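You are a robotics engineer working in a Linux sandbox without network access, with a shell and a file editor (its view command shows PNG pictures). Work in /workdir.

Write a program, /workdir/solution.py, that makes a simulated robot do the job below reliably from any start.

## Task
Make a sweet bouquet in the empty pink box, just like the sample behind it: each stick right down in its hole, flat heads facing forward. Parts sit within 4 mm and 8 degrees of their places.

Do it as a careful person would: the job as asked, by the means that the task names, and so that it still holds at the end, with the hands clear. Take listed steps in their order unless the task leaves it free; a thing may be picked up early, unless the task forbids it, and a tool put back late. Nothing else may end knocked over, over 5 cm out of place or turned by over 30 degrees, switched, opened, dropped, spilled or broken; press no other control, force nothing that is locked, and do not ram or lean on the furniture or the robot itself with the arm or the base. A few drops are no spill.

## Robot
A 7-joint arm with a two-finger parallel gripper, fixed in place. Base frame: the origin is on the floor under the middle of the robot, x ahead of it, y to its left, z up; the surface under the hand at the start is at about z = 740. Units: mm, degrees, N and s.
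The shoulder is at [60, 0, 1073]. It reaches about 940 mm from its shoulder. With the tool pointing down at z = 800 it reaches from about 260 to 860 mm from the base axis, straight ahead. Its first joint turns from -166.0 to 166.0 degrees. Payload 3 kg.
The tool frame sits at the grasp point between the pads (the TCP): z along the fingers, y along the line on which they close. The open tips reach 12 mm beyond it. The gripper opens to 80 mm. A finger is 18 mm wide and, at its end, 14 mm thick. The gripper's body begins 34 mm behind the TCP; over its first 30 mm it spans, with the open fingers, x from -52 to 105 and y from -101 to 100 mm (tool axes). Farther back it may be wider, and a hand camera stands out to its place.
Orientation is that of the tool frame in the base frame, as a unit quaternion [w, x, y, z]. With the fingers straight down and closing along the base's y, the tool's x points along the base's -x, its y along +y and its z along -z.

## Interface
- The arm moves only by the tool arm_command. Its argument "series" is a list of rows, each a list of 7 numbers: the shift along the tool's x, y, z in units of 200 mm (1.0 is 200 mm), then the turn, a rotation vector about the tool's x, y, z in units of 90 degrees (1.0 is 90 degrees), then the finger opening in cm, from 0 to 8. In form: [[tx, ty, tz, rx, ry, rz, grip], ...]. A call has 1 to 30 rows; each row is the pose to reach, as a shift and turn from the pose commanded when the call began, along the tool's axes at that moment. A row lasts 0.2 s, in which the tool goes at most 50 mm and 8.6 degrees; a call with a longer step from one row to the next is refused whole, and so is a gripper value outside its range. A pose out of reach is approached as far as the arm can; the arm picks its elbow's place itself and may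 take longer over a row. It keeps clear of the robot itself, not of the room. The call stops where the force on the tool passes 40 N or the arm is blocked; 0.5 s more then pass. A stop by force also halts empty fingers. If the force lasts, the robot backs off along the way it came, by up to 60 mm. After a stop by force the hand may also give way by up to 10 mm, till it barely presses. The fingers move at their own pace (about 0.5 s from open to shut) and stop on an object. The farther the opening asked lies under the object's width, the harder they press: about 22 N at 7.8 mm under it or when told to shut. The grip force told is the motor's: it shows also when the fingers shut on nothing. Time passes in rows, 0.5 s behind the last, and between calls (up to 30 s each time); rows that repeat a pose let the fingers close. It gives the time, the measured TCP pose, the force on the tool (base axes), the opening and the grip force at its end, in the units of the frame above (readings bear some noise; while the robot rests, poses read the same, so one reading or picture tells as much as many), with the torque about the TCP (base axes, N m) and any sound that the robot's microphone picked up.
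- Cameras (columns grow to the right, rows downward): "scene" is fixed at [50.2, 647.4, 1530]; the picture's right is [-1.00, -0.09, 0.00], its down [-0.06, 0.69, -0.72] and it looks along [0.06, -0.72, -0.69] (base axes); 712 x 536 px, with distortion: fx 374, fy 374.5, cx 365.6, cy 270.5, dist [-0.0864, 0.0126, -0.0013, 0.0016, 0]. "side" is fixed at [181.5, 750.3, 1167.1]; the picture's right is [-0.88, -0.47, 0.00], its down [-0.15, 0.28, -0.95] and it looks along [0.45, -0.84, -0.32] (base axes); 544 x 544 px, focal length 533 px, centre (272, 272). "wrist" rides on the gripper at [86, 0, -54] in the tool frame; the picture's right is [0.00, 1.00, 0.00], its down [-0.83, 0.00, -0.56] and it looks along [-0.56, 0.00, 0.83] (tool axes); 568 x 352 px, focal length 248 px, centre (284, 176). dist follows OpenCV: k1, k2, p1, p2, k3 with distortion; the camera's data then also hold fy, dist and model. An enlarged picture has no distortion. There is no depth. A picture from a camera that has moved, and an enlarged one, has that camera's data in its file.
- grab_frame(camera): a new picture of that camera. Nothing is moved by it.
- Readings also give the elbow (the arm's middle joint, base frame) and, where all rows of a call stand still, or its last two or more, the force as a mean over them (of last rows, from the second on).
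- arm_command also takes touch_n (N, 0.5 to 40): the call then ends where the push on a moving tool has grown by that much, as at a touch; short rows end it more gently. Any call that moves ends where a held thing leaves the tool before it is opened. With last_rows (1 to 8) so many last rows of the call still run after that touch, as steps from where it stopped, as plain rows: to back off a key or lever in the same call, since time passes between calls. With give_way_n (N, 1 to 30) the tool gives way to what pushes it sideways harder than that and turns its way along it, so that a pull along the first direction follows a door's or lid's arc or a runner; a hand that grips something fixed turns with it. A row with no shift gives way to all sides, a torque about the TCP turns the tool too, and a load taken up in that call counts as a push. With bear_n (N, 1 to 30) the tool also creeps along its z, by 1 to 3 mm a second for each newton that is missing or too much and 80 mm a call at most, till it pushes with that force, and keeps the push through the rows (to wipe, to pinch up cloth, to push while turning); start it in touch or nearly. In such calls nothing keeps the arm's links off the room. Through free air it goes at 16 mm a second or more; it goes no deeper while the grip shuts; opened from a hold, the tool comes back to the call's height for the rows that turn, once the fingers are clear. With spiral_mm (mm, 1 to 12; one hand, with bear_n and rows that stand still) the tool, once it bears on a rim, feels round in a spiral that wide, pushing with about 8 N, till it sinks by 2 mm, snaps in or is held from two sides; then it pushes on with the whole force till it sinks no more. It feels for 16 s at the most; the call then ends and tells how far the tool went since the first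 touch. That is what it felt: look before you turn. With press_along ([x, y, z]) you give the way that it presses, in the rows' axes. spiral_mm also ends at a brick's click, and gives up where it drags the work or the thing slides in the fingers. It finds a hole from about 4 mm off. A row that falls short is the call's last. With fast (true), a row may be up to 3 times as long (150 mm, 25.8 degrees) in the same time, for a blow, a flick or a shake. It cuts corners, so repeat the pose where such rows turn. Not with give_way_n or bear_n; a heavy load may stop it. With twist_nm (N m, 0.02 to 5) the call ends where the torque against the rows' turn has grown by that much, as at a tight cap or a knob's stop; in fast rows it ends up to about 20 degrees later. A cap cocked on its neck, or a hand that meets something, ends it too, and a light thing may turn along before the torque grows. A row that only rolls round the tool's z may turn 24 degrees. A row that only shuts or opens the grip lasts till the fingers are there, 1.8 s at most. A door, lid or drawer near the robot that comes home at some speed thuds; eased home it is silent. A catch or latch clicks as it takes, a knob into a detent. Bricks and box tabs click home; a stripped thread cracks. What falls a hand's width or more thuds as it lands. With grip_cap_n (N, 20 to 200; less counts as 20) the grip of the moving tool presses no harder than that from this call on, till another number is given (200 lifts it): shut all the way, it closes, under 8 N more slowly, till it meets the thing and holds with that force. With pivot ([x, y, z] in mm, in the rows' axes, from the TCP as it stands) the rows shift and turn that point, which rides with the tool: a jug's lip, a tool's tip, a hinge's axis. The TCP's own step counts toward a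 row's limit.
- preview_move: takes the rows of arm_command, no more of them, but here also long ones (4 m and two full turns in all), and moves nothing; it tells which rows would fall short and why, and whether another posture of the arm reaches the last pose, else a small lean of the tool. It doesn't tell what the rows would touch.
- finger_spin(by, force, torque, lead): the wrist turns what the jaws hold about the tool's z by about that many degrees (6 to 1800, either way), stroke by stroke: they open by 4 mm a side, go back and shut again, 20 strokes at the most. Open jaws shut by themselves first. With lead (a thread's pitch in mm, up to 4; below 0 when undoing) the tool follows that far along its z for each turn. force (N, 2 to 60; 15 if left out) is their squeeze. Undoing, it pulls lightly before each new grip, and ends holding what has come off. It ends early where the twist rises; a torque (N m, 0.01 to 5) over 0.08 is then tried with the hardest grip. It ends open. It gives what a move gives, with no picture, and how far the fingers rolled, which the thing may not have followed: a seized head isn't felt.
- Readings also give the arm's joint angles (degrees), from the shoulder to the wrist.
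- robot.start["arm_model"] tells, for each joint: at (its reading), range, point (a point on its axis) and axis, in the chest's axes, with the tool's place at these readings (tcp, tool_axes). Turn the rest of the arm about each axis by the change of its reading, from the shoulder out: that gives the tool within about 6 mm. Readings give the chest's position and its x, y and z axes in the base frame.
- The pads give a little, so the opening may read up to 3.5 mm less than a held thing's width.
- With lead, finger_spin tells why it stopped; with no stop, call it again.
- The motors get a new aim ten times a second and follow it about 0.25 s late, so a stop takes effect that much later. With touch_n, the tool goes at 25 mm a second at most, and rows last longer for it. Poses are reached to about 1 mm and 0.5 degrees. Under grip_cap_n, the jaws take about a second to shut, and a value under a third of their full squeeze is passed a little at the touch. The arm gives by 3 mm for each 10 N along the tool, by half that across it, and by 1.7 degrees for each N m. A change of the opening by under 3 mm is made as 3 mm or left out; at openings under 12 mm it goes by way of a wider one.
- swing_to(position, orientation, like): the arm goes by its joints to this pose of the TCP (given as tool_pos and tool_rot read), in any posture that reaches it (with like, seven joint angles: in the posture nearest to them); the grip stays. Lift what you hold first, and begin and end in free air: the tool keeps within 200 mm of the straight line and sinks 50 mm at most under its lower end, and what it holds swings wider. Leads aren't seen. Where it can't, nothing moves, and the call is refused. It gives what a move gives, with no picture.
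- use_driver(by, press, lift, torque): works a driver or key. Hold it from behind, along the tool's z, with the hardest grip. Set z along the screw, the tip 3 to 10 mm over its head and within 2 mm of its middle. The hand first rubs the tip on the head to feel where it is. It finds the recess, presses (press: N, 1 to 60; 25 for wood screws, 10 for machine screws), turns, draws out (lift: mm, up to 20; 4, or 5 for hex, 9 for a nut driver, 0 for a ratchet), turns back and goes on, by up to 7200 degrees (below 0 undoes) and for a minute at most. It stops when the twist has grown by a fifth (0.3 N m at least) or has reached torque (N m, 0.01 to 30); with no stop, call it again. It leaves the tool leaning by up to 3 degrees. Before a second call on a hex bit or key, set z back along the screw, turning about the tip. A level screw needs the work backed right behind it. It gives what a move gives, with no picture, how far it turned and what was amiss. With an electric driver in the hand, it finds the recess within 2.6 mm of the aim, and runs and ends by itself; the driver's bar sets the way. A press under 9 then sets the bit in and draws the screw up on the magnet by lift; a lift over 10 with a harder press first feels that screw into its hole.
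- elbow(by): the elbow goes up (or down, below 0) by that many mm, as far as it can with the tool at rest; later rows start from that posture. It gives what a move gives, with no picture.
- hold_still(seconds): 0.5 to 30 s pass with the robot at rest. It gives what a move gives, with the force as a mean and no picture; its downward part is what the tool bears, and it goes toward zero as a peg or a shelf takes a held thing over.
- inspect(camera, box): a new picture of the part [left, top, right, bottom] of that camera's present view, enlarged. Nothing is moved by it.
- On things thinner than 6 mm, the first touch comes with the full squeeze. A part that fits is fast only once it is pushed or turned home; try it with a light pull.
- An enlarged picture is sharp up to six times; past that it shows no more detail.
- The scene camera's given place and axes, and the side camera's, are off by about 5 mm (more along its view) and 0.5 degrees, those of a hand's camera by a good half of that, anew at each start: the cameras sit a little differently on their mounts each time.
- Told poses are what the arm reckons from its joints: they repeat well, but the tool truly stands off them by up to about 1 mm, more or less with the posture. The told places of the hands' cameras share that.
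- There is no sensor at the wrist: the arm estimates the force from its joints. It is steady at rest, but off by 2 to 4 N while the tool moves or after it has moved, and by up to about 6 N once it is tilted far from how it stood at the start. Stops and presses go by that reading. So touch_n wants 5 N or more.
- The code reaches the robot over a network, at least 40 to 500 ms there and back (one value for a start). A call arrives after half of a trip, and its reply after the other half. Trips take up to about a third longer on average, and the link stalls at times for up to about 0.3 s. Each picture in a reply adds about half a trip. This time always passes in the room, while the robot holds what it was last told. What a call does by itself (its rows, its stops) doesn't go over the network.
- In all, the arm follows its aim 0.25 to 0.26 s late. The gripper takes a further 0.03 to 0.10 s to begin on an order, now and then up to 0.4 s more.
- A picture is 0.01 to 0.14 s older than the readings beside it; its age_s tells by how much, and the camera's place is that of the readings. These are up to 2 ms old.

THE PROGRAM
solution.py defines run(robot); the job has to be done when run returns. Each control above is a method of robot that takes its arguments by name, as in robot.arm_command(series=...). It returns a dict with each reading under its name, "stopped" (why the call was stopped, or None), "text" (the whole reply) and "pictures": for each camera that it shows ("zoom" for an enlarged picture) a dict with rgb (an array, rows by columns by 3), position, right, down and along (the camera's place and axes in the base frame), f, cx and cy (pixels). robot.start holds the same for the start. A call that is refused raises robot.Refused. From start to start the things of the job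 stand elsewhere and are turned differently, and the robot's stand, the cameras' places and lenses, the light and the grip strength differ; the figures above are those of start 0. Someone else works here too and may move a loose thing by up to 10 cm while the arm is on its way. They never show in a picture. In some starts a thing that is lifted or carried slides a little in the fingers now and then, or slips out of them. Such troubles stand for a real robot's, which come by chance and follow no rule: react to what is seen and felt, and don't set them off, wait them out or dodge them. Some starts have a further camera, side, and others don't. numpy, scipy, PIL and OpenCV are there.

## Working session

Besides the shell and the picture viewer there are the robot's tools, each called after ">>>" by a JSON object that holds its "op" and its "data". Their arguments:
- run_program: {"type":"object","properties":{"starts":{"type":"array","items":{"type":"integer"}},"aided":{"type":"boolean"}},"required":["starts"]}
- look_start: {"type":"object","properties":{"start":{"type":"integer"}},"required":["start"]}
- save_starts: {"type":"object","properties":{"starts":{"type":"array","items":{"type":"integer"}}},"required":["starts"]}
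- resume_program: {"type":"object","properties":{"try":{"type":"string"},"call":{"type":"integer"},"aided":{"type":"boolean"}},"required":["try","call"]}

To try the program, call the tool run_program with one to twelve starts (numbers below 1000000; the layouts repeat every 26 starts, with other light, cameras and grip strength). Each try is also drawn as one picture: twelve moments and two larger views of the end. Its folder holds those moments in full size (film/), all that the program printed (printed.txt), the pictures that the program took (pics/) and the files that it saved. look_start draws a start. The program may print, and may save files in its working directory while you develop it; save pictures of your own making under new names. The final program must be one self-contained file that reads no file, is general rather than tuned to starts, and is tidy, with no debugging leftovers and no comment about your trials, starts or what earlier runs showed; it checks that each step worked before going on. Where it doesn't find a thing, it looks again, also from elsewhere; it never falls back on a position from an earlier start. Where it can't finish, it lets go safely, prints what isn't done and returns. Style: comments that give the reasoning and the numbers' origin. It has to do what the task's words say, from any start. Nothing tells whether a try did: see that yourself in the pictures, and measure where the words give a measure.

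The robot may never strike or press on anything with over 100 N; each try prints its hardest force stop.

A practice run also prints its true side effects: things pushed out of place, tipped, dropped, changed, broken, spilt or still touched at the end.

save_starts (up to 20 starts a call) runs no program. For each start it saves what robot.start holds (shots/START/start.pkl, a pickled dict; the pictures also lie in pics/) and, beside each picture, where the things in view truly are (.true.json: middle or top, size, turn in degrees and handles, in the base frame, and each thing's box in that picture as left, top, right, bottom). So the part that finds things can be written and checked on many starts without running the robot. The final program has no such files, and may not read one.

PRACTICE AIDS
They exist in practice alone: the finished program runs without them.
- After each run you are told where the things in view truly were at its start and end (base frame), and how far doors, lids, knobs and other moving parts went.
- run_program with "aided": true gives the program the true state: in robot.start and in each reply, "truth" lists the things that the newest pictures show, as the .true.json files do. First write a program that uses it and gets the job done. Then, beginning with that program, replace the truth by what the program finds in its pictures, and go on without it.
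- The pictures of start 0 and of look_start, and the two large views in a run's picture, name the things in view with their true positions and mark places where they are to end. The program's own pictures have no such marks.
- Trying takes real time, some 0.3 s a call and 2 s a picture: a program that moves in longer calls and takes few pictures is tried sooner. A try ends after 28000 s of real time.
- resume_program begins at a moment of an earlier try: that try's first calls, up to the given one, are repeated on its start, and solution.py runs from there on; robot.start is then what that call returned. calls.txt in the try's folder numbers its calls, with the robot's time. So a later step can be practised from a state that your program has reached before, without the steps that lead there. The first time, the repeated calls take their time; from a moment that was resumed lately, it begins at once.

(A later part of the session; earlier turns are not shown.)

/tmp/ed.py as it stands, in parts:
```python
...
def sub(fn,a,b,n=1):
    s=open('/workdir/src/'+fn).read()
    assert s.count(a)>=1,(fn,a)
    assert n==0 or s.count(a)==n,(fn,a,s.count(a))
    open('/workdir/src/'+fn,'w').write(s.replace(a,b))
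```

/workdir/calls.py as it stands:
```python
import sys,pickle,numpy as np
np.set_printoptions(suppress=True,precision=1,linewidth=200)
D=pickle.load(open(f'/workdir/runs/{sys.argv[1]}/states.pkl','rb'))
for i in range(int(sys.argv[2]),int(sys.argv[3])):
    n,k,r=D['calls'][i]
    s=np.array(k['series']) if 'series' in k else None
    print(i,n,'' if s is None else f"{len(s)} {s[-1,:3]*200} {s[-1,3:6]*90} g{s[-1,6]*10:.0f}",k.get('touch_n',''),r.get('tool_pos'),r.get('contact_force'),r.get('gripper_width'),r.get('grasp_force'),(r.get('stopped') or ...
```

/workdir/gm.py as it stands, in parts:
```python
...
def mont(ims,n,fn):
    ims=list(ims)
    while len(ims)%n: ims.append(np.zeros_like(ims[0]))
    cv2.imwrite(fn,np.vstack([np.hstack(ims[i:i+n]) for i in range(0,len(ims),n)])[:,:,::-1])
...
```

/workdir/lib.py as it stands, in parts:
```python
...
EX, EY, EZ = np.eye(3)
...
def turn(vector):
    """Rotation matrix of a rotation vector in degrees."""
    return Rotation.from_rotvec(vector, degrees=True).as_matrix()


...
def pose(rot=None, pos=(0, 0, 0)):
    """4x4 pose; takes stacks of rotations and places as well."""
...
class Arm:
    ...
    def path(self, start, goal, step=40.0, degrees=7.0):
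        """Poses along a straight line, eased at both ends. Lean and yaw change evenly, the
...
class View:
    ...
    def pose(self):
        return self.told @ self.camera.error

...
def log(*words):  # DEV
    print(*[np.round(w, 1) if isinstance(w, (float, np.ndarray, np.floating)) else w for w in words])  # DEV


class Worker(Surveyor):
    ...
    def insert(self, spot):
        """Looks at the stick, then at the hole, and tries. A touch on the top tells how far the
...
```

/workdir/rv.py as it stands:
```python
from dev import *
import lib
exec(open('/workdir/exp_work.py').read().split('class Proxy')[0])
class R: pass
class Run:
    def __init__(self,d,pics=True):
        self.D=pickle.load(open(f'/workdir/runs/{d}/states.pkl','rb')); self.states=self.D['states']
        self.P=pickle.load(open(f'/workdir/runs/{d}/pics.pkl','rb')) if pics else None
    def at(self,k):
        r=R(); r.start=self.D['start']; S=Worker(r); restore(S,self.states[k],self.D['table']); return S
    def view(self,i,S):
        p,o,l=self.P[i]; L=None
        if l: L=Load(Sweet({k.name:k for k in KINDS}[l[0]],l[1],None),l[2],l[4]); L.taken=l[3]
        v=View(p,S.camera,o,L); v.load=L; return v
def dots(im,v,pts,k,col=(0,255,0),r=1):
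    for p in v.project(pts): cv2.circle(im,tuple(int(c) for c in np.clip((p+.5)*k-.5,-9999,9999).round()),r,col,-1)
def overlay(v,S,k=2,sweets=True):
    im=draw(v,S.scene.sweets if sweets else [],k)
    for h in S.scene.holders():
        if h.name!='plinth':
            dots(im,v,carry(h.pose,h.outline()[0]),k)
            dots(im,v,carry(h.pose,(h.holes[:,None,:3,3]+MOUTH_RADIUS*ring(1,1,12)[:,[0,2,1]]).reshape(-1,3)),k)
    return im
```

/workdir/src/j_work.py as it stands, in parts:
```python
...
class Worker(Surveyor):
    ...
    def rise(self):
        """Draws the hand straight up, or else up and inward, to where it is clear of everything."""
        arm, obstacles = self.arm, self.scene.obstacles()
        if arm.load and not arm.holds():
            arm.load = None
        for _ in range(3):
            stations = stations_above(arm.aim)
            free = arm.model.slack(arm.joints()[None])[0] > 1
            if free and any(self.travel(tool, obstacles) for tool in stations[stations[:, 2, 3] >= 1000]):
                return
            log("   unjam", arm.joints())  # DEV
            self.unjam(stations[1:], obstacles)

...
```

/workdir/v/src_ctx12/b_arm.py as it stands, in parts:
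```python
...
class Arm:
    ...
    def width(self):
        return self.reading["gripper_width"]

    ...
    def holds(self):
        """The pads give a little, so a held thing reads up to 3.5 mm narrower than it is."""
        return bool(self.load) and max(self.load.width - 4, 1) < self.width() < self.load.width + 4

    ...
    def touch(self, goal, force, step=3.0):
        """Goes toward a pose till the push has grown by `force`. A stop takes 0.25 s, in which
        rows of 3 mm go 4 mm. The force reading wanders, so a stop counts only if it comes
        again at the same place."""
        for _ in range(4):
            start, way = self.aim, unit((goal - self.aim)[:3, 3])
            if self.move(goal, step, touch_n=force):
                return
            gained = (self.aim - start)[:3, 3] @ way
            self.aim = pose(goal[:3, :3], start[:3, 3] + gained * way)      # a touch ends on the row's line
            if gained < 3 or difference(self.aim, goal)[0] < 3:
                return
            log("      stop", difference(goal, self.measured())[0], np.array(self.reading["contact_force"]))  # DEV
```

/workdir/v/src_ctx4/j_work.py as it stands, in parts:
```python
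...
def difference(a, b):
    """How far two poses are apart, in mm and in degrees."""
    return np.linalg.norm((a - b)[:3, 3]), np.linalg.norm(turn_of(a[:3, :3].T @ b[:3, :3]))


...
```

```bash
cd /workdir && sed -n '/^#10 /,/^#12 /p;/^#18 /,/^#20 /p' runs/039_start157/log.txt | cut -c1-200; grep "TRUE [0-9]" runs/039_start157/log.txt runs/039_start167/log.txt | grep "TRUE 1[0-4]"; cat src/h_scene.py
```

```text
#10 call 282 pic 74 plan 4s blue swirl loose->box 6 edge tilt 60 lean 30,61 cost 7.9
   sight 100.0 [0.1 0.  0. ] [-0.   0.1  0. ]
   shut True 38.2 40.0 [0.6 1.6 1.9] [ 0.2 -0.3 -1.3]
      settle 35.6 4.7
   holder True [ 1. -1.] 0.2
      stop 15.7 [ 3.4 -0.4  3.3]
SURPRISE a blue swirl slipped out of the fingers
      settle 33.9 33.9
SURVEY [629.5  96.5 854.2] pics 76 139 593 s lacking ['blue swirl'] []
   check 1 100.0 [-2.2 -0.4 -1.1] 0
   check 2 90.0 [-2.5  0.9 -0.5] 0
   check 3 98.3 [ 0.4 -1.9  0.1] 0
   check 4 73.3 [ 2.5  0.9 -0.4] 0
   check 5 87.5 [ 2.5  0.8 -1.6] 0
      TRUE moved swirl lollipop [498.0, 38.0, 1019.0] yaw -128.0 tilt 70 280
#11 call 432 pic 142 plan 1s pink swirl stand5->box 7 edge tilt 15 lean 16,16 cost 2.0
      settle 34.0 23.2
   holder True [-0.5 -0. ] 0.1
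   sight 100.0 [ 3.  -0.2  0.6] [ 1.8 -0.1  0. ]
   shut True 38.8 40.0 [-0.3  0.   1. ] [ 0.3 -0.4  0.3]
      settle 41.4 41.4
   load True turn [ 0. -4.  0.] tip [-7.   0.   1.6] w 38.6 at [-40.  40.  60.]
      settle 38.6 23.7
   holder True [ 0.5 -0.3] 0.0
   down 0.4 True [ 0.  -1.5  2.9]
   sight 80.0 [ 1.9  3.  -0.2] [ 0.6 -2.1 -0. ]
      TRUE moved swirl lollipop [591.0, 64.0, 815.0] yaw 41.0 tilt 7 173
      TRUE moved swirl lollipop [602.0, 363.0, 782.0] yaw -137.0 tilt 90 60
#12 call 453 pic 146 plan 0s pink swirl box7->box 7 face tilt 0 lean 6,4 cost 0.0
#18 call 547 pic 164 plan 1s orange toffee stand2->box 12 face tilt 0 lean 2,2 cost 0.0
   holder True [0.4 0.1] 0.2
   sight 77.5 [-0.2  0.1  0. ] [-0.1  0.   0.1]
   shut True 14.0 14.0 [-0.2 -0.7  1.6] [-0.2 -0.2  0.3]
SURPRISE a orange toffee did not come up (stopped in row 6: the held thing left the tool; the commanded pose is now the measured one)
SURVEY [641.5 414.6 887. ] pics 165 170 23 s lacking [] ['blue swirl [630. 334. 783.] q0.82']
   check 1 100.0 [-2.4 -0.4 -1.4] 0
   check 2 95.8 [-2.5  0.9 -0.4] 0
   check 3 100.0 [ 0.5 -1.9  0.3] 0
   check 4 95.8 [ 2.5  0.9 -0.2] 0
   check 5 100.0 [ 2.7  1.  -1.6] 0
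   check 7 96.7 [-3.9  0.8 -0.3] -0.0
   check 9 69.2 [ 2.9  0.2 -0.1] 0.6
   check 8 97.5 [ 4.  -0.2  0.3] 0.1
   check 11 79.8 [-3.9 -0.3 -0.3] -1.8
#19 call 571 pic 173 plan 9s gold star stand1->stand 4 face tilt 0 lean 1,0 cost 6.0
   holder True [-0.2 -0.2] 0.1
   sight 88.9 [ 0.5 -0.9 -0.1] [ 0.1 -0.4  0.1]
   shut True 12.0 12.0 [-0.7 -1.5  3.9] [-0.4 -0.  -0. ]
   load True turn [0. 0. 0.] tip [0. 0. 0.] w 12.0 at [0. 0. 0.]
   holder True [-0.1 -0.6] 0.1
   down 0.2 False [-0.7 -0.8  6.1]
   sight 86.1 [-3.9  0.6 -0. ] [-1.7  0.3  1. ]
      TRUE moved swirl lollipop [597.0, 361.0, 782.0] yaw -137.0 tilt 90 5
      TRUE moved star pick [603.0, -180.0, 828.0] yaw -90.0 tilt 2 94
#20 call 590 pic 177 plan 4s blue swirl loose->stand 1 edge tilt 53 lean 40,53 cost 18.5
runs/039_start157/log.txt:   TRUE 13 orange toffee [ 2.9  0.3 -0.4] tilt 2.3 yaw 0.0
runs/039_start157/log.txt:   TRUE 14 gold star [ 1.9  0.5 -1.8] tilt 1.0 yaw 0.0
runs/039_start157/log.txt:   TRUE 10 gold star [-1.3  0.6 -1.8] tilt 1.0 yaw 0.0
runs/039_start157/log.txt:   TRUE 12 orange toffee [3.9 0.  0. ] tilt 3.0 yaw 0.0
runs/039_start157/log.txt:   TRUE 11 orange toffee [-2.3  0.7 -0.4] tilt 2.3 yaw 0.0
runs/039_start167/log.txt:   TRUE 14 gold star [ 1.4  0.3 -1.8] tilt 1.0 yaw 1.0
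runs/039_start167/log.txt:   TRUE 10 gold star [-0.4  0.1 -1.8] tilt 1.0 yaw 1.0
runs/039_start167/log.txt:   TRUE 12 orange toffee [3.7 1.7 0. ] tilt 3.0 yaw 1.0
runs/039_start167/log.txt:   TRUE 11 orange toffee [-1.9  0.5 -0.4] tilt 2.3 yaw 1.0
runs/039_start167/log.txt:   TRUE 13 orange toffee [-42.7   1.7   0.6] tilt -5.7 yaw 1.0


# ---------------------------------------------------------------- what is known of the scene

class Scene:
    """The table and the things on it, as the pictures have shown them so far."""

    def __init__(self, model):
        self.model, self.table = model, None
        # A stick left quite upright may fall into its hole's corner, 4.5 mm off at a tall
        # one's middle. Leaned a little, it rests against a side, as those in the fan do.
        self.box, self.sample, self.stands = bouquet_box("box", 0.7 * PLAY), bouquet_box("sample"), []
        self.sweets = []        # those of the kit, wherever they are
        self.pattern = []       # those of the sample

    def holders(self):
        found = [holder for holder in (self.box, *self.stands, self.sample) if holder.pose is not None]
        return found + [plinth(self.sample)] if self.sample.pose is not None else found

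    def obstacles(self, without=(), also=()):
        sweets = [sweet for sweet in (*self.sweets, *self.pattern, *also) if sweet not in without]
        return Obstacles(self.model, self.table, self.holders(), sweets)

    def free_holes(self, holder):
        taken = {sweet.hole for sweet in self.sweets + self.pattern if sweet.holder is holder}
        return [hole for hole in range(len(holder.holes)) if hole not in taken]

    def wanted(self, hole):
        """The sample's sweet in a hole."""
        return next((sweet for sweet in self.pattern if sweet.hole == hole), None)

    def placed(self, sweet):
        return sweet.holder is self.box and str(sweet) == str(self.wanted(sweet.hole))

    def unfilled(self):
        filled = {sweet.hole for sweet in self.sweets if self.placed(sweet)}
        return sorted(sweet.hole for sweet in self.pattern if sweet.hole not in filled)

    def kit(self):
        """The sweets that may be moved: those of the sample's sorts that are not in place yet."""
        sorts = {str(self.wanted(hole)) for hole in self.unfilled()}
        return [sweet for sweet in self.sweets if str(sweet) in sorts and not self.placed(sweet)]

    def refit_holder(self, holder, views, reaches=(4, 2, 1.5), known=False, calibrate=False):
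        """Fits a block anew, with the sweets in it. It is left as it was if it does not fit
        (False) or is not in view (None). A known block that has stayed scores over 0.5."""
        before = holder.pose
        share = fit_holder(holder, views, reaches, self.free_holes(holder), known=known, calibrate=calibrate)
        if share is None or share < (0.4 if known else 0.15):
            holder.pose = before
            return None if share is None else False
        for sweet in self.sweets:
            if sweet.holder is holder:
                sweet.pose = holder.pose @ inverse(before) @ sweet.pose
        return True

    def find_box(self, views):
        """Other white patches (the card, the sample) show no holes: the box's are 0.2 to 0.5
        darker. When it is sought anew, most of them may be filled, but the sample is known."""
        places = [snap_to_holes(self.box, place, views) for place in search_holder(self.box, views, self.table.z + self.box.size[2])
                  if not self.pattern or self.sample.distance(place[:3, 3]) > 30]
        contrasts = [np.percentile(hole_contrast(self.box, place, views), 95 if self.pattern else 70) for place in places]
        self.box.pose = places[int(np.argmax(contrasts))] if max(contrasts, default=0) > 0.1 else None
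        if self.box.pose is not None and not self.refit_holder(self.box, views, (8, 4, 2)):
            self.box.pose = None

    def find_stands(self, views):
        """A stand is nearly square, so only the fit of its rims tells which way it lies."""
        for place in search_holder(stand(), views, self.table.z + stand().size[2]):
            if self.table.inside(place[:3, 3]) > 50 and all(other.distance(place[:3, 3]) > 50 for other in self.holders()):
                blocks = stand(), stand()
                for block, yaw in zip(blocks, (0, 90)):
                    block.pose = snap_to_holes(block, place @ pose(turn(yaw * EZ)), views)
                shares = [fit_holder(block, views, (4, 2, 1.5)) or 0 for block in blocks]
                if max(shares) > 0.25:
                    self.stands.append(blocks[int(np.argmax(shares))])

    def blind(self, view, sweet):
        return blind_spots(view, sweet, self.sweets + self.pattern, self.holders())

    def clear_views(self, sweet, views):
        """The views that show the most of a sweet, eight at the most, and their blind spots."""
        rated = []
        for view in views:
            if view.frames(sweet.pose[:3, 3], 10):
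                blind = self.blind(view, sweet)
                rated.append((colour_share(sweet, [view], [blind])[1] * view.scale(sweet.pose[:3, 3]), view, blind))
        rated = sorted(rated, key=lambda entry: -entry[0])[:8]
        return [entry[1] for entry in rated], [entry[2] for entry in rated]

    def lying_flat(self, sweet):
        """The pose near a sweet's in which it lies flat on the table or a block, if there is one."""
        middle, up = sweet.pose[:3, 3], sweet.pose[:3, 2]
        levels = [self.table.z] + [holder.pose[2, 3] for holder in self.holders()]
        gaps = np.array(levels) + sweet.kind.half[1] - middle[2]
        gap = gaps[np.abs(gaps).argmin()]
        if abs(gap) < 3 and sweet.kind is BALL:
            return shifted(sweet.pose, gap * EZ)
        if abs(gap) < 3 and abs(up[2]) < 0.04 and abs(sweet.pose[2, 1]) > 0.96:
            return frame_of(up * (1, 1, 0), sweet.pose[2, 1] * EZ, middle + gap * EZ)
        return None

    def sunk(self, sweet):
        """How deep a sweet's stick would lie in the table or in a block, apart from its holes."""
        stick = carry(sweet.pose, np.outer(span(0.3, 1, 0.05), sweet.kind.tip))
        depths = [self.table.z - stick[:, 2]]
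        for holder in (holder for holder in self.holders() if len(holder.holes)):
            from_holes = np.linalg.norm(carry(inverse(holder.pose @ holder.holes), stick)[..., :2], axis=-1).min(0)
            depths.append(-holder.distance(stick) * (from_holes > MOUTH_RADIUS))
        return np.max(depths)

    def refit(self, sweet, views, blinds, loosely=False):
        """Fits a sweet within what its support leaves free. Gives how well it fits, from 0
        to 1 (true ones score over 0.3), or None if too little of it is in view. For a sweet
        that is known, a third of its colour will do, as glare may take the rest."""
        def coloured():
            return min(1, colour_share(sweet, views, blinds)[0] * (1 if loosely else 3))

        if colour_share(sweet, views, blinds)[1] < 0.4:
            return None
        if sweet.holder:        # a stick is loose in its hole by 2 degrees, about the hole's middle
            anchor = sweet.holder.pose @ sweet.holder.holes[sweet.hole] @ pose(pos=-HOLE_DEPTH / 2 * EZ)
            spin = 20 if len(views) > 1 else 3      # one view hardly shows how a face is turned
            return fit_sweet(sweet, views, blinds, anchor, (0.7, 0.7, 1, 1.5, 1.5, spin))[0] * coloured()
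        leeway = (10, 10, 10, 15, 15, 15) if loosely else (4, 4, 1, 1.5, 1.5, 5)
        outline, stick = fit_sweet(sweet, views, blinds, pose(pos=sweet.pose[:3, 3]), leeway)
        flat = self.lying_flat(sweet)
        if flat is not None:
            sweet.pose, tilt = flat, 2 if sweet.kind is BALL else 0.2
            fit_sweet(sweet, views, blinds, pose(pos=flat[:3, 3]), (4, 4, 0.1, tilt, tilt, 5), (2.5, 2))
        return outline * coloured() * min(1, 0.3 + stick) * np.clip(1 - self.sunk(sweet) / 15, 0.2, 1)

    def rate(self, sweet, views):
        """Fits a sweet that is only supposed so far, from other beginnings too if need be."""
        views, blinds = self.clear_views(sweet, views)
        slides = [] if sweet.holder else [pose(pos=side * sweet.kind.half[2] / 2 * EZ) for side in (-1, 1)]
        spins = [] if sweet.kind is BALL else [pose(turn(angle * EZ)) for angle in (-50, 50, 90)]
        best = (0, sweet.pose)
        for place in sweet.pose @ np.array([np.eye(4), *slides, *spins]):
            sweet.pose = place
            if best[0] < 0.45 and colour_share(sweet, views, blinds)[0] > 0.3:
                quality = self.refit(sweet, views, blinds, loosely=True) or 0
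                best = max(best, (quality, sweet.pose), key=lambda entry: entry[0])
        sweet.pose = best[1]
        return best[0] and best[0] * (1 - colour_around(sweet, views, blinds)) ** 2

    def admit(self, supposed, views, into, least=0.25):
        """Takes up the supposed sweets that fit and have their place to themselves, best
        first; a stick in a hole is likelier than a loose one."""
        def crowded(sweet):
            return any(np.linalg.norm((sweet.pose - other.pose)[:3, 3]) < (22 if alike(sweet.colour, other.colour) else 10)
                       or sweet.holder and (sweet.holder, sweet.hole) == (other.holder, other.hole)
                       for other in self.sweets + self.pattern)

        supposed = [sweet for sweet in supposed if not crowded(sweet)]
        for sweet in supposed:
            sweet.quality = self.rate(sweet, views)
        for sweet in sorted(supposed, key=lambda sweet: -sweet.quality - 0.15 * bool(sweet.holder)):
            if sweet.quality > least and not crowded(sweet):
                into.append(sweet)

    def read_holes(self, holder, views, into):
        """Supposes each sort in each free hole. Sweets that are known hide others, so it
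        is done till nothing more turns up."""
        count = -1
        while count < len(into):
            count = len(into)
            supposed = [Sweet(kind, colour, holder.seat(hole, kind), holder, hole)
                        for hole in self.free_holes(holder) for kind, colour in SORTS]
            self.admit([sweet for sweet in supposed if colour_share(sweet, views)[0] > 0.2], views, into)

    def bearers(self, colour, middle, views):
        """The sweets that a head of this colour at this place may belong to. A stick hardly
        shows against the white box, so there it is supposed all round."""
        on_box = self.box.distance(middle) < 20 and middle[2] > self.box.pose[2, 3]
        supposed, level = [], [turn(about * EZ) @ EX for about in range(0, 360, 15) if on_box]
        for kind in [kind for kind in KINDS if colour in kind.colours]:
            supposed += [Sweet(kind, colour, frame_of(-way, EZ, middle))
                         for way in stick_directions(kind, middle, views, self.holders(), self.table) + level]
            supposed += [Sweet(kind, colour, holder.seat(hole, kind), holder, hole)
                         for holder in (self.box, *self.stands) for hole in self.free_holes(holder)
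                         if np.linalg.norm(holder.seat(hole, kind)[:3, 3] - middle) < 10]
        return supposed

    def find_strays(self, views):
        heads = []
        for colour, middle in stray_heads(views, self.sweets + self.pattern, self.holders(), self.table):
            if all(other != colour or np.linalg.norm(middle - place) > 15 for other, place in heads):
                heads.append((colour, middle))
        self.admit([sweet for head in heads for sweet in self.bearers(*head, views)], views, self.sweets)

    def review(self, sweet, views):
        """Decides anew, with close views, what a loose head belongs to, if to a sweet at all."""
        self.sweets.remove(sweet)
        count = len(self.sweets)
        self.admit([sweet] + self.bearers(sweet.colour, sweet.pose[:3, 3], views), views, self.sweets,
                   0.25 if sweet.kind is BOW else 0.35)
        del self.sweets[count + 1:]
        for found in self.sweets[count:]:
            found.seen_close = True

    def find_sweets(self, views):
        """Keeps the known sweets that are still in their places and looks for the others."""
        for sweet in list(self.sweets):
            quality = self.refit(sweet, *self.clear_views(sweet, views))
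            if quality is not None and quality < 0.2:
                self.sweets.remove(sweet)
        for _ in range(2):
            for holder in (self.box, *self.stands):
                self.read_holes(holder, views, self.sweets)
            self.find_strays(views)

    def lacking(self, load=None):
        """The sorts of the sample of which the kit has shown too few."""
        held = [load.sweet] if load else []
        wanted, found = (Counter(map(str, sweets)) for sweets in (self.pattern, self.sweets + held))
        return list(wanted - found)


class Unfinished(Exception):
    """The job cannot be carried on."""


class Surprise(Exception):
    """Something is not as the scene has it, near a place or else at the work in hand."""

    def __init__(self, message, place=None):
        super().__init__(message)
        self.place = place


class Surveyor:
    """Takes the camera about and keeps the scene up to date."""

    def __init__(self, robot):
        self.robot, self.arm, self.camera = robot, Arm(robot), Camera(robot.start["pictures"]["wrist"])
        self.scene, self.surveyed = Scene(self.arm.model), False

    def picture(self, target=None, width=None):
        """The wrist camera's whole view, or so many mm of it round a target."""
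        camera, arm = self.camera, self.arm
        if width is None:
            picture = self.robot.grab_frame(camera="wrist")["pictures"]["wrist"]
        else:
            local = carry(inverse(arm.measured() @ MOUNT), target)
            half = camera.size / 2 * np.clip(width * camera.f / local[2] / camera.size[0], 1 / 6, 1)
            middle = np.clip(camera.centre + camera.f * local[:2] / local[2], half, camera.size - half)
            box = np.rint(np.r_[middle - half, middle + half]).astype(int).tolist()
            picture = self.robot.inspect(camera="wrist", box=box)["pictures"]["zoom"]
        return View(picture, camera, arm.width(), arm.load)

    def travel(self, goal, obstacles):
        """Goes to a pose by a clear way; False if there is none."""
        for wary, step in ((False, 40), (True, 15)):
            way = find_way(self.arm, obstacles, self.arm.aim, goal, self.arm.span(), self.arm.load, wary)
            if way is not None:
                break
        for station in way or []:
            if not self.arm.move(station, step):
                if self.arm.reading["stopped"]:
                    raise Surprise(f"the arm was stopped on its way ({self.arm.reading['stopped']})", self.arm.aim[:3, 3])
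                return False
        if way:
            self.arm.settle()
        return way is not None

    def look(self, target, distance, direction=EZ, width=None):
        """A list with one view of the target, or with none if the camera cannot get there."""
        obstacles = self.scene.obstacles()
        for tool in view_poses(self.arm, obstacles, target, distance, unit(direction))[:12:3]:
            if self.travel(tool, obstacles):
                return [self.picture(target, width)]
        return []

    def look_round(self, target, distance, width, count, first=0, slant=30):
        """Views of a target from evenly spread sides."""
        bearings = heading(-target) + first + (np.arange(count) - (count - 1) / 2) * 360 / max(count, 3)
        return [view for bearing in bearings
                for view in self.look(target, distance, turn(bearing * EZ) @ turn(slant * EY) @ EZ, width)]

    def close_views(self, sweet, first=0):
        return self.look_round(carry(sweet.pose, sweet.kind.tip / 3), 250, 300, 2, first, 25)

    def first_look(self):
        """Nothing is known of the room yet but that the way back toward the base is free. From
        there, three views of 98 degrees each, 50 apart, show the table and its walls."""
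        views = [View(self.robot.start["pictures"]["wrist"], self.camera, self.arm.width())]
        outward = self.arm.aim[:3, 3] * (1, 1, 0)
        place = 330 * unit(outward) + (TABLE_Z + 380) * EZ
        self.arm.move(pose(self.arm.aim[:3, :3], place))
        for aside in (-50, 0, 50):
            self.arm.move(pose(turn((heading(outward) + aside) * EZ) @ DOWN, place))
            views.append(self.picture())
        self.scene.table = Table(views, TABLE_Z)
        if not self.scene.table.found:
            raise Unfinished("the table was not found")
        return views

    def tour(self, attempt):
        """Views from above of the table round the box, every 190 mm; each attempt has its
        own places and goes farther. From 430 mm the hand passes over all that is not yet known."""
        table, box = self.scene.table, self.scene.box
        middle = 650 * unit(self.arm.aim[:3, 3] * (1, 1, 0)) if box.pose is None else box.pose[:3, 3] * (1, 1, 0)
        steps = 190 * (np.arange(-4, 5) + 0.5 * (attempt % 2))
        around = lattice(steps + 63 * (attempt // 2), steps, [0]) @ table.axes.T
        targets = middle + around[np.linalg.norm(around, axis=1) < 450 + 100 * attempt] + table.z * EZ
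        radius = np.linalg.norm(targets[:, :2], axis=1)
        wanted = (radius > 420) & (radius < 950) & (table.inside(targets) > 60) & (table.pillar_distance(targets) > -80)
        targets, views = list(targets[wanted]), []
        while targets:
            target = targets.pop(int(np.argmin(np.linalg.norm(targets - self.arm.aim[:3, 3], axis=1))))
            views += self.look(target, 430)
        return views

    def calibrate(self, views):
        """The box's holes, seen from all sides, tell how the camera really sits. Gives all the
        views so far; but if the box has been moved meanwhile, those are void and it begins anew."""
        scene, box, camera = self.scene, self.scene.box, self.camera
        close = self.look_round(box.pose[:3, 3], 290, 340, 4)
        scene.refit_holder(box, views + close, (8, 4, 4, 2, 1.5, 1.5), calibrate=True)
        camera.calibrated = True
        if not close or not scene.refit_holder(box, close, known=True):
            camera.calibrated, camera.error, box.pose = False, np.eye(4), None
            return self.first_look()
        scene.table = Table(views + close, box.pose[2, 3] - box.size[2])
        return views + close

    def read_sample(self, views):
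        scene, sample = self.scene, self.scene.sample
        search_sample(sample, views, scene.table.z + PLINTH_HEIGHT + sample.size[2], scene.box)
        if sample.pose is None:
            return []
        middle, close = carry(sample.pose, 50 * EZ), []
        for aside in (-25, 25):
            close += self.look(middle, 330, sample.pose[:3, :3] @ turn(aside * EY) @ (0, -0.6, 1), 420)
        scene.pattern.clear()
        scene.refit_holder(sample, views + close, (8, 4, 2))
        scene.read_holes(sample, views + close, scene.pattern)
        return close

    def survey(self, near=None):
        """Finds all that the job needs, looking again from elsewhere for what is lacking.
        Where a place is given, it looks there first."""
        scene, first = self.scene, not self.surveyed
        views = self.first_look() if first else []
        for attempt in range(0 if first or near is None else -1, 4):
            if first and scene.box.pose is None:
                scene.find_box(views)
            views += self.tour(attempt) if attempt >= 0 else self.look_round(near * (1, 1, 0) + scene.table.z * EZ, 430, None, 3, slant=18)
            if not views:
                continue
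            if first:
                scene.table = Table(views, scene.table.z)
            for holder in (scene.box, *scene.stands):
                if holder.pose is not None and scene.refit_holder(holder, views, (6, 3, 1.5), known=not first) is False:
                    holder.pose = None
            scene.stands = [block for block in scene.stands if block.pose is not None]
            scene.sweets = [sweet for sweet in scene.sweets if not sweet.holder or sweet.holder.pose is not None]
            if scene.box.pose is None:
                scene.find_box(views)
            if scene.box.pose is not None and not self.camera.calibrated:
                views = self.calibrate(views)
            if scene.box.pose is None:
                continue
            scene.find_stands(views)
            if first and (attempt or scene.free_holes(scene.sample)):
                views += self.read_sample(views)
            if first:
                scene.table.set_pillars(scene.holders(), scene.sweets)
            scene.find_sweets(views)
            for sweet in [sweet for sweet in scene.sweets if not sweet.holder and not sweet.seen_close]:
                views += self.close_views(sweet, 90 * attempt)
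                scene.review(sweet, views)
            if scene.lacking(self.arm.load):
                scene.find_sweets(views)
            if first:
                scene.table.set_pillars(scene.holders(), scene.sweets)
            if not scene.lacking(self.arm.load) and not (first and scene.free_holes(scene.sample)):
                break
        if scene.box.pose is None or not scene.pattern:
            raise Unfinished("the empty box or the sample was not found")
        self.surveyed = True
```

```bash
cd /workdir && python3 calls.py 039_start157 284 306 | cut -c1-220; cat > /tmp/t4.py <<'E'
import sys; sys.path.insert(0,'/workdir')
from rv import *
R_=Run('039_start157'); S=R_.at(10)
mont([overlay(R_.view(i,S),S,1) for i in (74,75,76,78)],2)
E
python3 /tmp/t4.py; grep -l "slipped out" runs/*/log.txt | head -30
```

```text
284 grab_frame   None None None None  []
285 arm_command 3 [-0.4 -0.3  0.4] [-0.  -0.1 -0.1] g48  [748.1, 116.8, 810.8] [0.5, -0.1, 2.1] 48.2 0.0  []
286 arm_command 23 [-0.2 -0.1 60.1] [-0.  -0.1 -0.1] g48 8.0 [720.2, 125.1, 757.7] [0.6, 1.5, 1.8] 48.2 0.1  []
287 arm_command 1 [0. 0. 0.] [0. 0. 0.] g0  [719.9, 125.3, 757.8] [0.6, 1.6, 1.9] 38.2 28.0  []
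288 arm_command 6 [ 26.    0.1 -45. ] [ 0. -0. -0.] g0  [719.6, 125.3, 810.4] [0.1, 1.7, 1.2] 38.2 28.2  []
289 arm_command 6 [113.4 -32.7 -73.1] [ 0.1 -9.   0. ] g0  [650.2, 113.1, 929.1] [-0.2, 2.2, 0.9] 38.2 28.3  []
290 arm_command 29 [ -8.9 -18.8  22.6] [ -53.6  -14.6 -138.4] g0  [645.4, 95.8, 905.6] [4.5, 1.5, 0.4] 38.2 27.7  []
291 elbow   [645.0, 96.1, 905.6] [2.2, 0.1, 0.9] 38.2 28.0  ['out of reach, approached as far as the arm can']
292 grab_frame   None None None None  []
293 arm_command 4 [14.1  0.3  6. ] [ 0.2 -0.   0.2] g0  [644.0, 91.5, 890.6] [3.0, 0.3, -0.2] 38.2 27.9  []
294 arm_command 29 [34.1  0.  19.9] [ 0.  -0.1  0.1] g0 6.0 [639.9, 88.3, 867.5] [3.4, -0.4, 3.3] 11.4 27.7 stopped in row 18: the held thing left t []
295 arm_command 13 [13.6 -0.   7.9] [-0. -0.  0.] g0 6.0 [639.9, 88.2, 867.5] [3.7, 0.1, 1.6] 11.4 28.1 stopped in row 5: the force on the tool  []
296 arm_command 6 [-112.3   27.6  -64.8] [-0. -0.  0.] g0  [639.8, 88.4, 1000.6] [2.2, 0.1, 0.5] 11.4 28.2  []
297 arm_command 23 [-119.5  -42.4   47.3] [-19.5  90.5 -40.8] g0  [617.9, 202.7, 1069.2] [-2.1, -0.2, 1.1] 11.4 27.9  []
298 grab_frame   None None None None  []
299 arm_command 20 [-71.5  81.   -7.4] [-15.3  -4.  103.7] g0  [538.9, 128.8, 1072.3] [-2.6, 0.4, 1.4] 11.4 27.8  []
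300 grab_frame   None None None None  []
301 arm_command 9 [  -2.5 -165.1   43.5] [-19.9  -6.9 -27.1] g0  [696.2, 62.3, 1078.1] [-3.2, 0.2, 2.8] 11.4 28.0  []
302 grab_frame   None None None None  []
303 arm_command 5 [-40.9 -54.3 -25.8] [10.5 14.2  4. ] g0  [751.2, 109.8, 1082.7] [-1.1, -0.9, 4.4] 11.4 28.0  []
304 grab_frame   None None None None  []
305 arm_command 7 [-165.    12.   -88.1] [  9.4  -0.1 -17.7] g0  [734.3, 297.1, 1083.0] [-3.9, 0.1, 1.6] 11.4 28.0  []
runs/028_start110/log.txt
runs/029_start111/log.txt
runs/039_start157/log.txt
```

View /workdir/v/a.png

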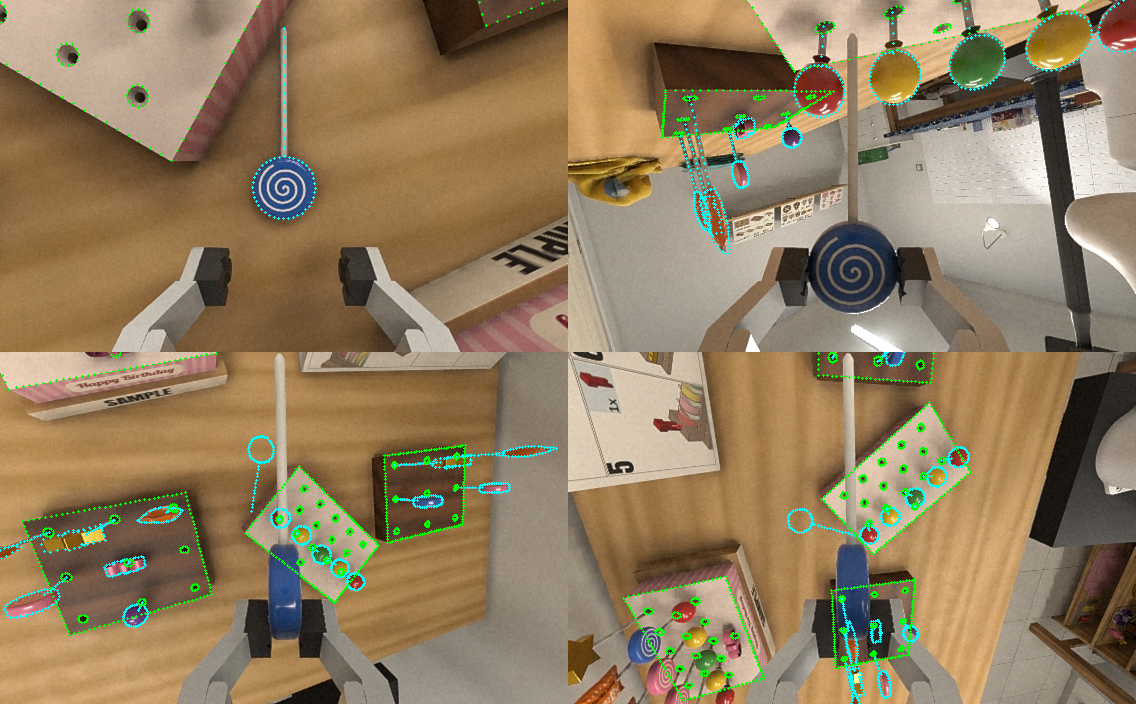

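```bash
cd /workdir && python3 - <<'E'
from ed import *
sub('j_work.py','''        """Draws the hand straight up, or else up and inward, to where it is clear of everything."""
        arm, obstacles = self.arm, self.scene.obstacles()
        if arm.load and not arm.holds():
            arm.load = None
''','''        """Draws the hand straight up, or else up and inward, to where it is clear of everything."""
        arm, obstacles = self.arm, self.scene.obstacles()
        if arm.width() <= 1:
            arm.load = None
        elif arm.load and not arm.holds():      # it is still there, but has spun from its rim onto its faces
            arm.load.grip, arm.load.width, arm.load.unsure = arm.load.grip @ pose(turn(90 * EZ)), arm.width(), True
''')
sub('b_arm.py','''            if gained < 3 or difference(self.aim, goal)[0] < 3:''','''            if gained < 3 or difference(self.aim, goal)[0] < 3 or self.load and not self.holds():''')
E
sed -i 's/slipped out of the fingers/slipped in or out of the fingers/' src/j_work.py
sed -n '/^#10 /,/^#13 /p' runs/039_start162/log.txt | cut -c1-200;  sed -n '/^#17 /,/^#21 /p' runs/039_start161/log.txt | cut -c1-200; sed -n '/^#8 /,/^#10 /p' runs/039_start157/log.txt | cut -c1-200; grep -h "shut True 0\.\|shut True -0\|shut True [1-4]\.[0-9] " runs/03*/log.txt | cut -c1-30 | sort | uniq -c
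```

```text
#10 call 277 pic 73 plan 4s blue swirl loose->box 6 edge tilt 73 lean 7,75 cost 8.2
   sight 24.7 [ 0.1  0.2 -0. ] [-0.9  1.6  0.4]
   shut True 38.6 40.0 [0.5 0.  2.1] [ 0.4 -0.  -0.6]
      settle 36.0 0.4
   load False turn [0. 0. 0.] tip [0. 0. 0.] w 38.6 at [-80.  40.   0.]
   holder True [ 0.1 -0.3] 0.1
   down -3.0 False [ 0.7 -1.   0.1]
   down -10.4 False [ 1.6 -2.4  0.8]
SURPRISE a blue swirl did not go into its hole
SURVEY [426.6 332.3 853.1] pics 76 79 13 s lacking [] ['pink swirl [702. 372. 746.] q0.79']
      TRUE moved swirl lollipop [519.0, 309.0, 1094.0] yaw 170.0 tilt 136 306
#11 call 305 pic 79 plan 1s blue swirl loose->table None edge tilt 73 lean 7,20 cost 22.5
      stop 10.9 [-0.5  0.7  2.8]
   down 8.3 True [ 1.1 -0.1  3.4]
   lies [ 0.1 -0.4 -1.3] 130.7 83.8
   check 1 100.0 [-2.  -0.2 -1. ] 0
   check 3 99.2 [1.1 2.1 0.3] 0
   check 5 100.0 [ 1.9  0.2 -1.1] 0
   check 2 100.0 [-2.3 -1.1  0.1] 0
   check 4 98.3 [ 2.4 -1.5 -0.4] 0
      TRUE moved swirl lollipop [1.0, 634.0, 746.0] yaw 101.0 tilt 90 289
#12 call 323 pic 84 plan 4s blue swirl loose->box 9 edge tilt 61 lean 30,62 cost 8.4
   sight 100.0 [-0.5  0.1 -0. ] [-0.   0.3 -0. ]
   shut True 38.6 40.0 [-0.3  1.9  1.5] [ 0.1 -0.1 -0.6]
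   holder True [ 0.9 -1.1] 0.1
   down -0.4 True [ 0.6 -0.7  3.3]
   sight 95.0 [ 2.6  2.  -0.8] [ 0.5  2.1 -0.1]
      TRUE moved swirl lollipop [512.0, 447.0, 813.0] yaw 53.0 tilt 14 195
#13 call 340 pic 87 plan 0s blue swirl box9->box 9 face tilt 0 lean 14,12 cost 0.0
#17 call 385 pic 94 plan 5s pink swirl loose->table None edge tilt 107 lean 20,20 cost 31.9
   sight 100.0 [ 0.3 -0.3 -0.1] [-0.1 -0.3  0. ]
   shut True 38.1 40.0 [-0.5 -0.6  1.8] [-0.3  0.2 -1. ]
      stop 9.3 [-0.5  0.2  0.5]
   down 6.8 True [-0.8  0.7  0.7]
   lies [0.4 0.5 1.5] 11.9 91.2
      TRUE moved swirl lollipop [0.0, 700.0, 746.0] yaw -90.0 tilt 90 514
#18 call 404 pic 97 plan 2s pink swirl stand0->box 7 face tilt 0 lean 0,4 cost 0.0
      settle 49.5 3.9
   holder True [-0.3  0.5] 0.2
   sight 100.0 [ 0.1 -0.6  0.2] [ 0.2  0.3 -0.5]
   shut True 12.0 12.0 [ 0.2 -0.6  3.1] [-0.2  0.3  0. ]
      settle 42.2 14.2
   load True turn [-0.1  0.   0. ] tip [ 0.   0.2 -0. ] w 12.0 at [ 40. -80.  -0.]
   holder True [0.1 0.1] 0.0
   down -0.3 False [-1.3  0.1  4.3]
   sight 85.0 [ 0.9  1.2 -0.3] [-0.  -0.9 -0.6]
      TRUE moved swirl lollipop [521.0, 583.0, 815.0] yaw 57.0 tilt 7 44
#19 call 424 pic 101 plan 4s pink swirl loose->box 8 stick tilt 60 lean 41,60 cost 16.4
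   sight 100.0 [-0.4 -0.5 -0. ] [ 0.2 -3.1  0.6]
   shut True 0.0 4.5 [ 3.8 -0.6  0.9] [ 0.4  0.2 -0.7]
SURPRISE the fingers did not get a pink swirl between them
SURVEY [ 40.8 700.5 747.7] pics 102 107 24 s lacking [] ['pink swirl [ 40. 700. 746.] q0.92']
   check 1 95.8 [-1.7  1.3 -0.6] 0
   check 3 100.0 [0.9 0.5 0.3] 0
   check 2 99.2 [-2.2  0.7  0.2] 0
   check 5 100.0 [ 2.4 -0.4 -0.9] 0
   check 4 99.2 [2.3 0.6 0.1] 0
   check 9 67.0 [2.3 0.1 0. ] 0.4
   check 6 67.0 [-3.5 -0.4  0.1] -0.7
   check 7 91.7 [-3.9  0.  -0.2] 0.6
#20 call 454 pic 110 plan 4s pink swirl loose->stand 0 edge tilt 50 lean 40,50 cost 15.9
   sight 97.5 [-0.1 -0.1 -0. ] [-0.  -0.1 -0. ]
   shut True 38.6 40.0 [1.3 0.3 2.1] [-0.   0.1 -1. ]
   load True turn [0. 0. 0.] tip [0. 0. 0.] w 38.6 at [40.  0.  0.]
   holder None [0. 0.] 0.0
      stop 27.4 [ 2.  -1.7  1.8]
   down 0.2 True [ 1.  -0.1  2.7]
SURPRISE a yellow ball is no longer where it was
SURVEY [505.6 617.2 819.6] pics 114 117 10 s lacking [] []
   check 1 97.5 [-2.   1.4 -1.3] 0
   check 3 100.0 [0.9 0.5 0.3] 0
   check 2 96.7 [-2.4  0.7 -0.1] 0
   check 5 100.0 [ 2.5 -0.3 -1.2] 0
   check 4 99.2 [ 2.3  0.6 -0.1] 0
   check 9 79.5 [ 3.7  0.4 -0.9] -0.1
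   check 6 63.2 [-4.  -0.3 -0.3] 0.0
   check 7 92.5 [-4.2  0.1 -0. ] 1.1
      TRUE moved swirl lollipop [565.0, 341.0, 806.0] yaw 76.0 tilt 2 190
#21 call 486 pic 120 plan 1s pink swirl stand0->box 8 face tilt 0 lean 2,4 cost 0.0
#8 call 226 pic 61 plan 17s red ball loose->stand 8 ball tilt 75 lean 15,75 cost 15.7
   sight 82.5 [-0.8  0.5  0. ] [ 0.9 -0.7 -0. ]
   shut True 25.8 27.1 [-0.4  0.6  2.1] [ 0.2  0.1 -1. ]
      settle 40.9 0.2
   load False turn [0. 0. 0.] tip [0. 0. 0.] w 25.6 at [-0. -0. -0.]
   holder True [-0.7 -0.2] 0.0
      stop 28.6 [-1.7  0.2 -0.4]
   down 25.7 True [-2.7 -0.7  2.9]
   load False turn [0. 0. 0.] tip [0. 0. 0.] w 25.6 at [-0.  0. -0.]
   holder True [-0.1  0.5] 0.1
      stop 26.2 [-1.  -2.2  0.4]
      stop 14.5 [-2.1 -1.2  0.3]
   down 11.6 True [-2.3 -0.2  0.2]
   down 9.3 True [-1.7 -0.5 -0.3]
   sight 67.5 [-0.1 -0.5  0. ] [-0.1 -0.5  0. ]
      TRUE moved ball lollipop [521.0, 412.0, 785.0] yaw 113.0 tilt 2 167
#9 call 256 pic 67 plan 2s red ball stand8->box 5 ball tilt 15 lean 15,25 cost 0.5
   holder True [0.7 0.6] 0.4
   sight 92.5 [-0.2 -0.6  0.1] [-0.2 -0.5 -0.1]
   shut True 26.4 27.1 [-0.5 -1.2  1.6] [0.  0.2 0.6]
   load True turn [-0.8  0.3  0.1] tip [0.3 0.9 0.2] w 26.4 at [ 40. -80.  -0.]
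   holder True [-0.3  0.2] 0.0
   down -0.4 True [-0.2  0.8  1.4]
   sight 95.0 [-0.5 -1.3 -0.9] [ 0.1  1.4 -0. ]
   check 1 99.2 [-2.1 -0.4 -0.6] 0
   check 2 100.0 [-2.4  0.8  0.2] 0
   check 3 100.0 [ 0.4 -1.9 -0.1] 0
   check 4 99.2 [ 2.4  0.8 -0.4] 0
   check 5 100.0 [ 2.3  0.8 -1. ] 0
      TRUE moved ball lollipop [493.0, 19.0, 792.0] yaw -86.0 tilt 17 39
#10 call 282 pic 74 plan 4s blue swirl loose->box 6 edge tilt 60 lean 30,61 cost 7.9
      1    shut True 0.0 4.5 [ 3.8 -0.
      1    shut True 0.0 40.0 [-0.9  1
      1    shut True 0.0 40.0 [-1.   0
      1    shut True 2.3 4.5 [ 0.7 -0.
      1    shut True 2.3 4.5 [-1.5 -0.
      1    shut True 2.5 4.5 [-1.1 -1.
      1    shut True 2.7 4.5 [ 0.5 -1.
      1    shut True 2.7 4.5 [ 3.2 -1.
      1    shut True 2.7 4.5 [-0.6  0.
      1    shut True 2.7 4.5 [-0.9 -0.
      1    shut True 2.7 4.5 [-1.1 -0.
      1    shut True 2.7 4.5 [0.8 2.6 
      1    shut True 2.7 4.5 [0.9 1.1 
      1    shut True 2.8 4.5 [ 0.5 -1.
      1    shut True 2.8 4.5 [ 1.4 -2.
      1    shut True 2.8 4.5 [ 1.8 -0.
      1    shut True 2.8 4.5 [0.6 0.2 
      1    shut True 2.9 4.5 [1.1 0.2 
      1    shut True 3.0 4.5 [-0.1 -1.
      1    shut True 3.1 4.5 [-0.7  0.
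      1    shut True 3.4 4.5 [-1.3 -0.
```

```bash
cd /workdir && python3 - <<'E'
import glob,re
for f in sorted(glob.glob('runs/0[23]*/log.txt')):
    if int(f[5:8])<27: continue
    steps=[]
    for l in open(f).read().splitlines():
        if l.startswith('#') or not steps: steps.append([])
        steps[-1].append(l)
    for s in steps:
        if any('load False' in l for l in s) and ' ball' not in s[0] and 'bow' not in s[0]:
            print(f[5:17],re.sub(r'call \d+ pic \d+ plan \d+s','',s[0])[:90],[l.split()[1] for l in s if l.startswith('   sight')][:1],[l.split()[1] for l in s if l.startswith('   down')])
E
```

```text
027_start106 #12  pink swirl loose->stand 6 edge tilt 84 lean 10,84 cost 19.8 ['62.5'] ['1.4']
027_start107 #9  pink swirl loose->box 8 stick tilt 75 lean 15,75 cost 9.8 ['100.0'] ['-0.4']
027_start109 #15  blue swirl stand3->stand 0 face tilt 60 lean 60,60 cost 10.9 ['97.5'] ['0.8']
027_start109 #19  gold star stand2->box 10 face tilt 30 lean 31,13 cost 1.0 ['88.6'] ['-1.1']
028_start110 #7  blue swirl stand3->box 6 face tilt 60 lean 60,48 cost 3.9 ['100.0'] ['0.6']
028_start110 #18  blue swirl loose->stand 3 edge tilt 63 lean 23,63 cost 13.2 ['40.7'] ['-2.6', '-10.0']
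028_start113 #12  orange toffee loose->stand 1 edge tilt 70 lean 20,70 cost 29.9 ['87.5'] ['1.5']
028_start113 #16  blue swirl loose->stand 0 edge tilt 90 lean 0,90 cost 26.7 ['85.0'] ['-0.1']
028_start117 #13  blue swirl stand3->box 9 edge tilt 15 lean 16,19 cost 2.0 ['85.0'] ['0.4']
028_start117 #17  pink swirl loose->stand 6 edge tilt 81 lean 10,81 cost 23.2 ['60.0'] ['0.9']
029_start112 #7  gold star stand2->stand 7 face tilt 0 lean 1,0 cost 6.0 ['95.3'] ['-0.1']
029_start112 #21  orange toffee stand0->box 11 face tilt 0 lean 2,9 cost 0.0 ['62.5'] ['-1.4']
029_start121 #9  blue swirl loose->stand 8 edge tilt 90 lean 9,90 cost 27.9 ['82.5'] ['28.9', '28.8', '28.8', '28.8', '5.5', '4.4']
029_start122 #16  orange toffee stand8->box 11 face tilt 0 lean 2,9 cost 0.0 ['77.5'] ['-0.7']
029_start122 #17  gold star stand7->box 10 face tilt 0 lean 2,17 cost 0.0 ['89.7'] ['-2.3', '-2.5']
029_start122 #21  orange toffee loose->stand 5 edge tilt 60 lean 30,60 cost 14.7 ['90.0'] ['-2.1', '-2.2']
030_start123 #9  gold star stand2->stand 7 face tilt 0 lean 2,0 cost 15.0 ['93.3'] ['-0.2']
030_start123 #15  blue swirl loose->stand 3 edge tilt 50 lean 40,50 cost 12.9 ['100.0'] ['-0.8']
030_start123 #19  pink swirl loose->stand 3 edge tilt 50 lean 40,50 cost 15.9 ['100.0'] ['-1.2']
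031_start110 #7  orange toffee stand0->stand 4 face tilt 0 lean 1,0 cost 6.0 ['83.3'] ['-1.2']
031_start110 #8  blue swirl stand5->box 6 face tilt 60 lean 60,48 cost 3.8 ['100.0'] ['0.6']
031_start110 #17  blue swirl loose->stand 2 edge tilt 63 lean 23,63 cost 13.2 ['34.2'] ['-2.3', '-9.9']
031_start124 #10  orange toffee loose->stand 4 edge tilt 70 lean 20,70 cost 20.9 ['77.5'] ['4.3', '4.3']
031_start125 #13  pink swirl stand3->stand 5 face tilt 60 lean 61,60 cost 15.4 ['97.5'] ['0.9']
031_start126 #23  orange toffee loose->stand 8 edge tilt 60 lean 30,60 cost 16.9 ['85.0'] ['-1.8']
031_start127 #1  orange toffee loose->stand 3 edge tilt 60 lean 30,60 cost 15.9 ['90.0'] ['-1.3']
031_start127 #2  gold star stand6->stand 7 face tilt 0 lean 2,0 cost 6.0 ['86.7'] ['-0.1']
032_start10/ #19  pink swirl stand4->box 7 face tilt 0 lean 1,4 cost 0.0 ['100.0'] []
032_start2/l #20  pink swirl loose->stand 0 edge tilt 82 lean 10,82 cost 17.6 ['57.5'] ['1.2']
032_start24/ #19  orange toffee loose->stand 0 face tilt 1 lean 2,1 cost 9.0 ['80.0'] ['-1.4']
034_start128 #12  blue swirl box6->stand 5 face tilt 0 lean 13,0 cost 6.0 ['85.0'] ['0.5']
034_start129 #12  pink swirl stand3->box 8 face tilt 60 lean 60,56 cost 7.3 ['100.0'] ['0.3']
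035_start139 #12  orange toffee loose->stand 0 edge tilt 70 lean 20,70 cost 29.9 ['87.5'] ['-1.7']
035_start154 #18  blue swirl stand3->box 9 face tilt 60 lean 60,72 cost 8.3 ['100.0'] ['-0.0']
037_start158 #12  pink swirl loose->stand 6 edge tilt 84 lean 10,84 cost 18.1 ['52.5'] ['1.0']
037_start158 #16  orange toffee loose->stand 1 edge tilt 60 lean 32,60 cost 14.5 ['85.0'] ['-1.4']
037_start159 #14  pink swirl loose->box 8 stick tilt 75 lean 15,75 cost 9.8 ['100.0'] ['-0.0']
037_start159 #22  blue swirl stand5->stand 0 face tilt 60 lean 61,60 cost 10.0 ['100.0'] ['-0.0']
037_start163 #1  blue swirl loose->stand 1 face tilt 0 lean 1,0 cost 6.0 ['53.9'] ['-0.2']
039_start157 #20  blue swirl loose->stand 1 edge tilt 53 lean 40,53 cost 18.5 ['97.5'] ['-0.3']
039_start157 #21  blue swirl stand1->box 6 face tilt 30 lean 30,42 cost 1.6 ['100.0'] ['-1.0']
039_start157 #24  orange toffee stand2->box 13 face tilt 30 lean 29,39 cost 1.0 ['82.5'] ['-0.7']
039_start160 #11  blue swirl stand3->box 6 face tilt 0 lean 1,12 cost 0.0 ['92.5'] ['0.1']
039_start160 #16  gold star stand6->box 10 face tilt 0 lean 2,17 cost 0.0 ['83.3'] ['-0.9']
039_start160 #17  orange toffee stand2->box 11 face tilt 0 lean 2,9 cost 0.0 ['80.0'] ['-0.9']
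039_start161 #14  blue swirl stand3->box 6 face tilt 60 lean 60,48 cost 11.5 ['87.5'] ['-0.7']
039_start161 #22  gold star stand6->box 10 face tilt 30 lean 32,13 cost 1.0 ['87.8'] ['-1.5']
039_start162 #10  blue swirl loose->box 6 edge tilt 73 lean 7,75 cost 8.2 ['24.7'] ['-3.0', '-10.4']
039_start162 #16  blue swirl stand3->stand 2 face tilt 60 lean 60,60 cost 19.0 ['97.5'] ['0.8']
039_start165 #13  orange toffee loose->stand 6 edge tilt 70 lean 20,70 cost 29.9 ['82.5'] ['-2.1', '-2.1']
039_start165 #18  orange toffee stand6->stand 1 face tilt 0 lean 2,0 cost 6.0 ['72.5'] ['-0.6']
039_start165 #21  blue swirl loose->box 6 edge tilt 75 lean 20,78 cost 16.5 ['67.5'] ['-1.0']
039_start167 #16  pink swirl stand0->stand 6 face tilt 0 lean 1,0 cost 9.0 ['100.0'] ['0.1']
```

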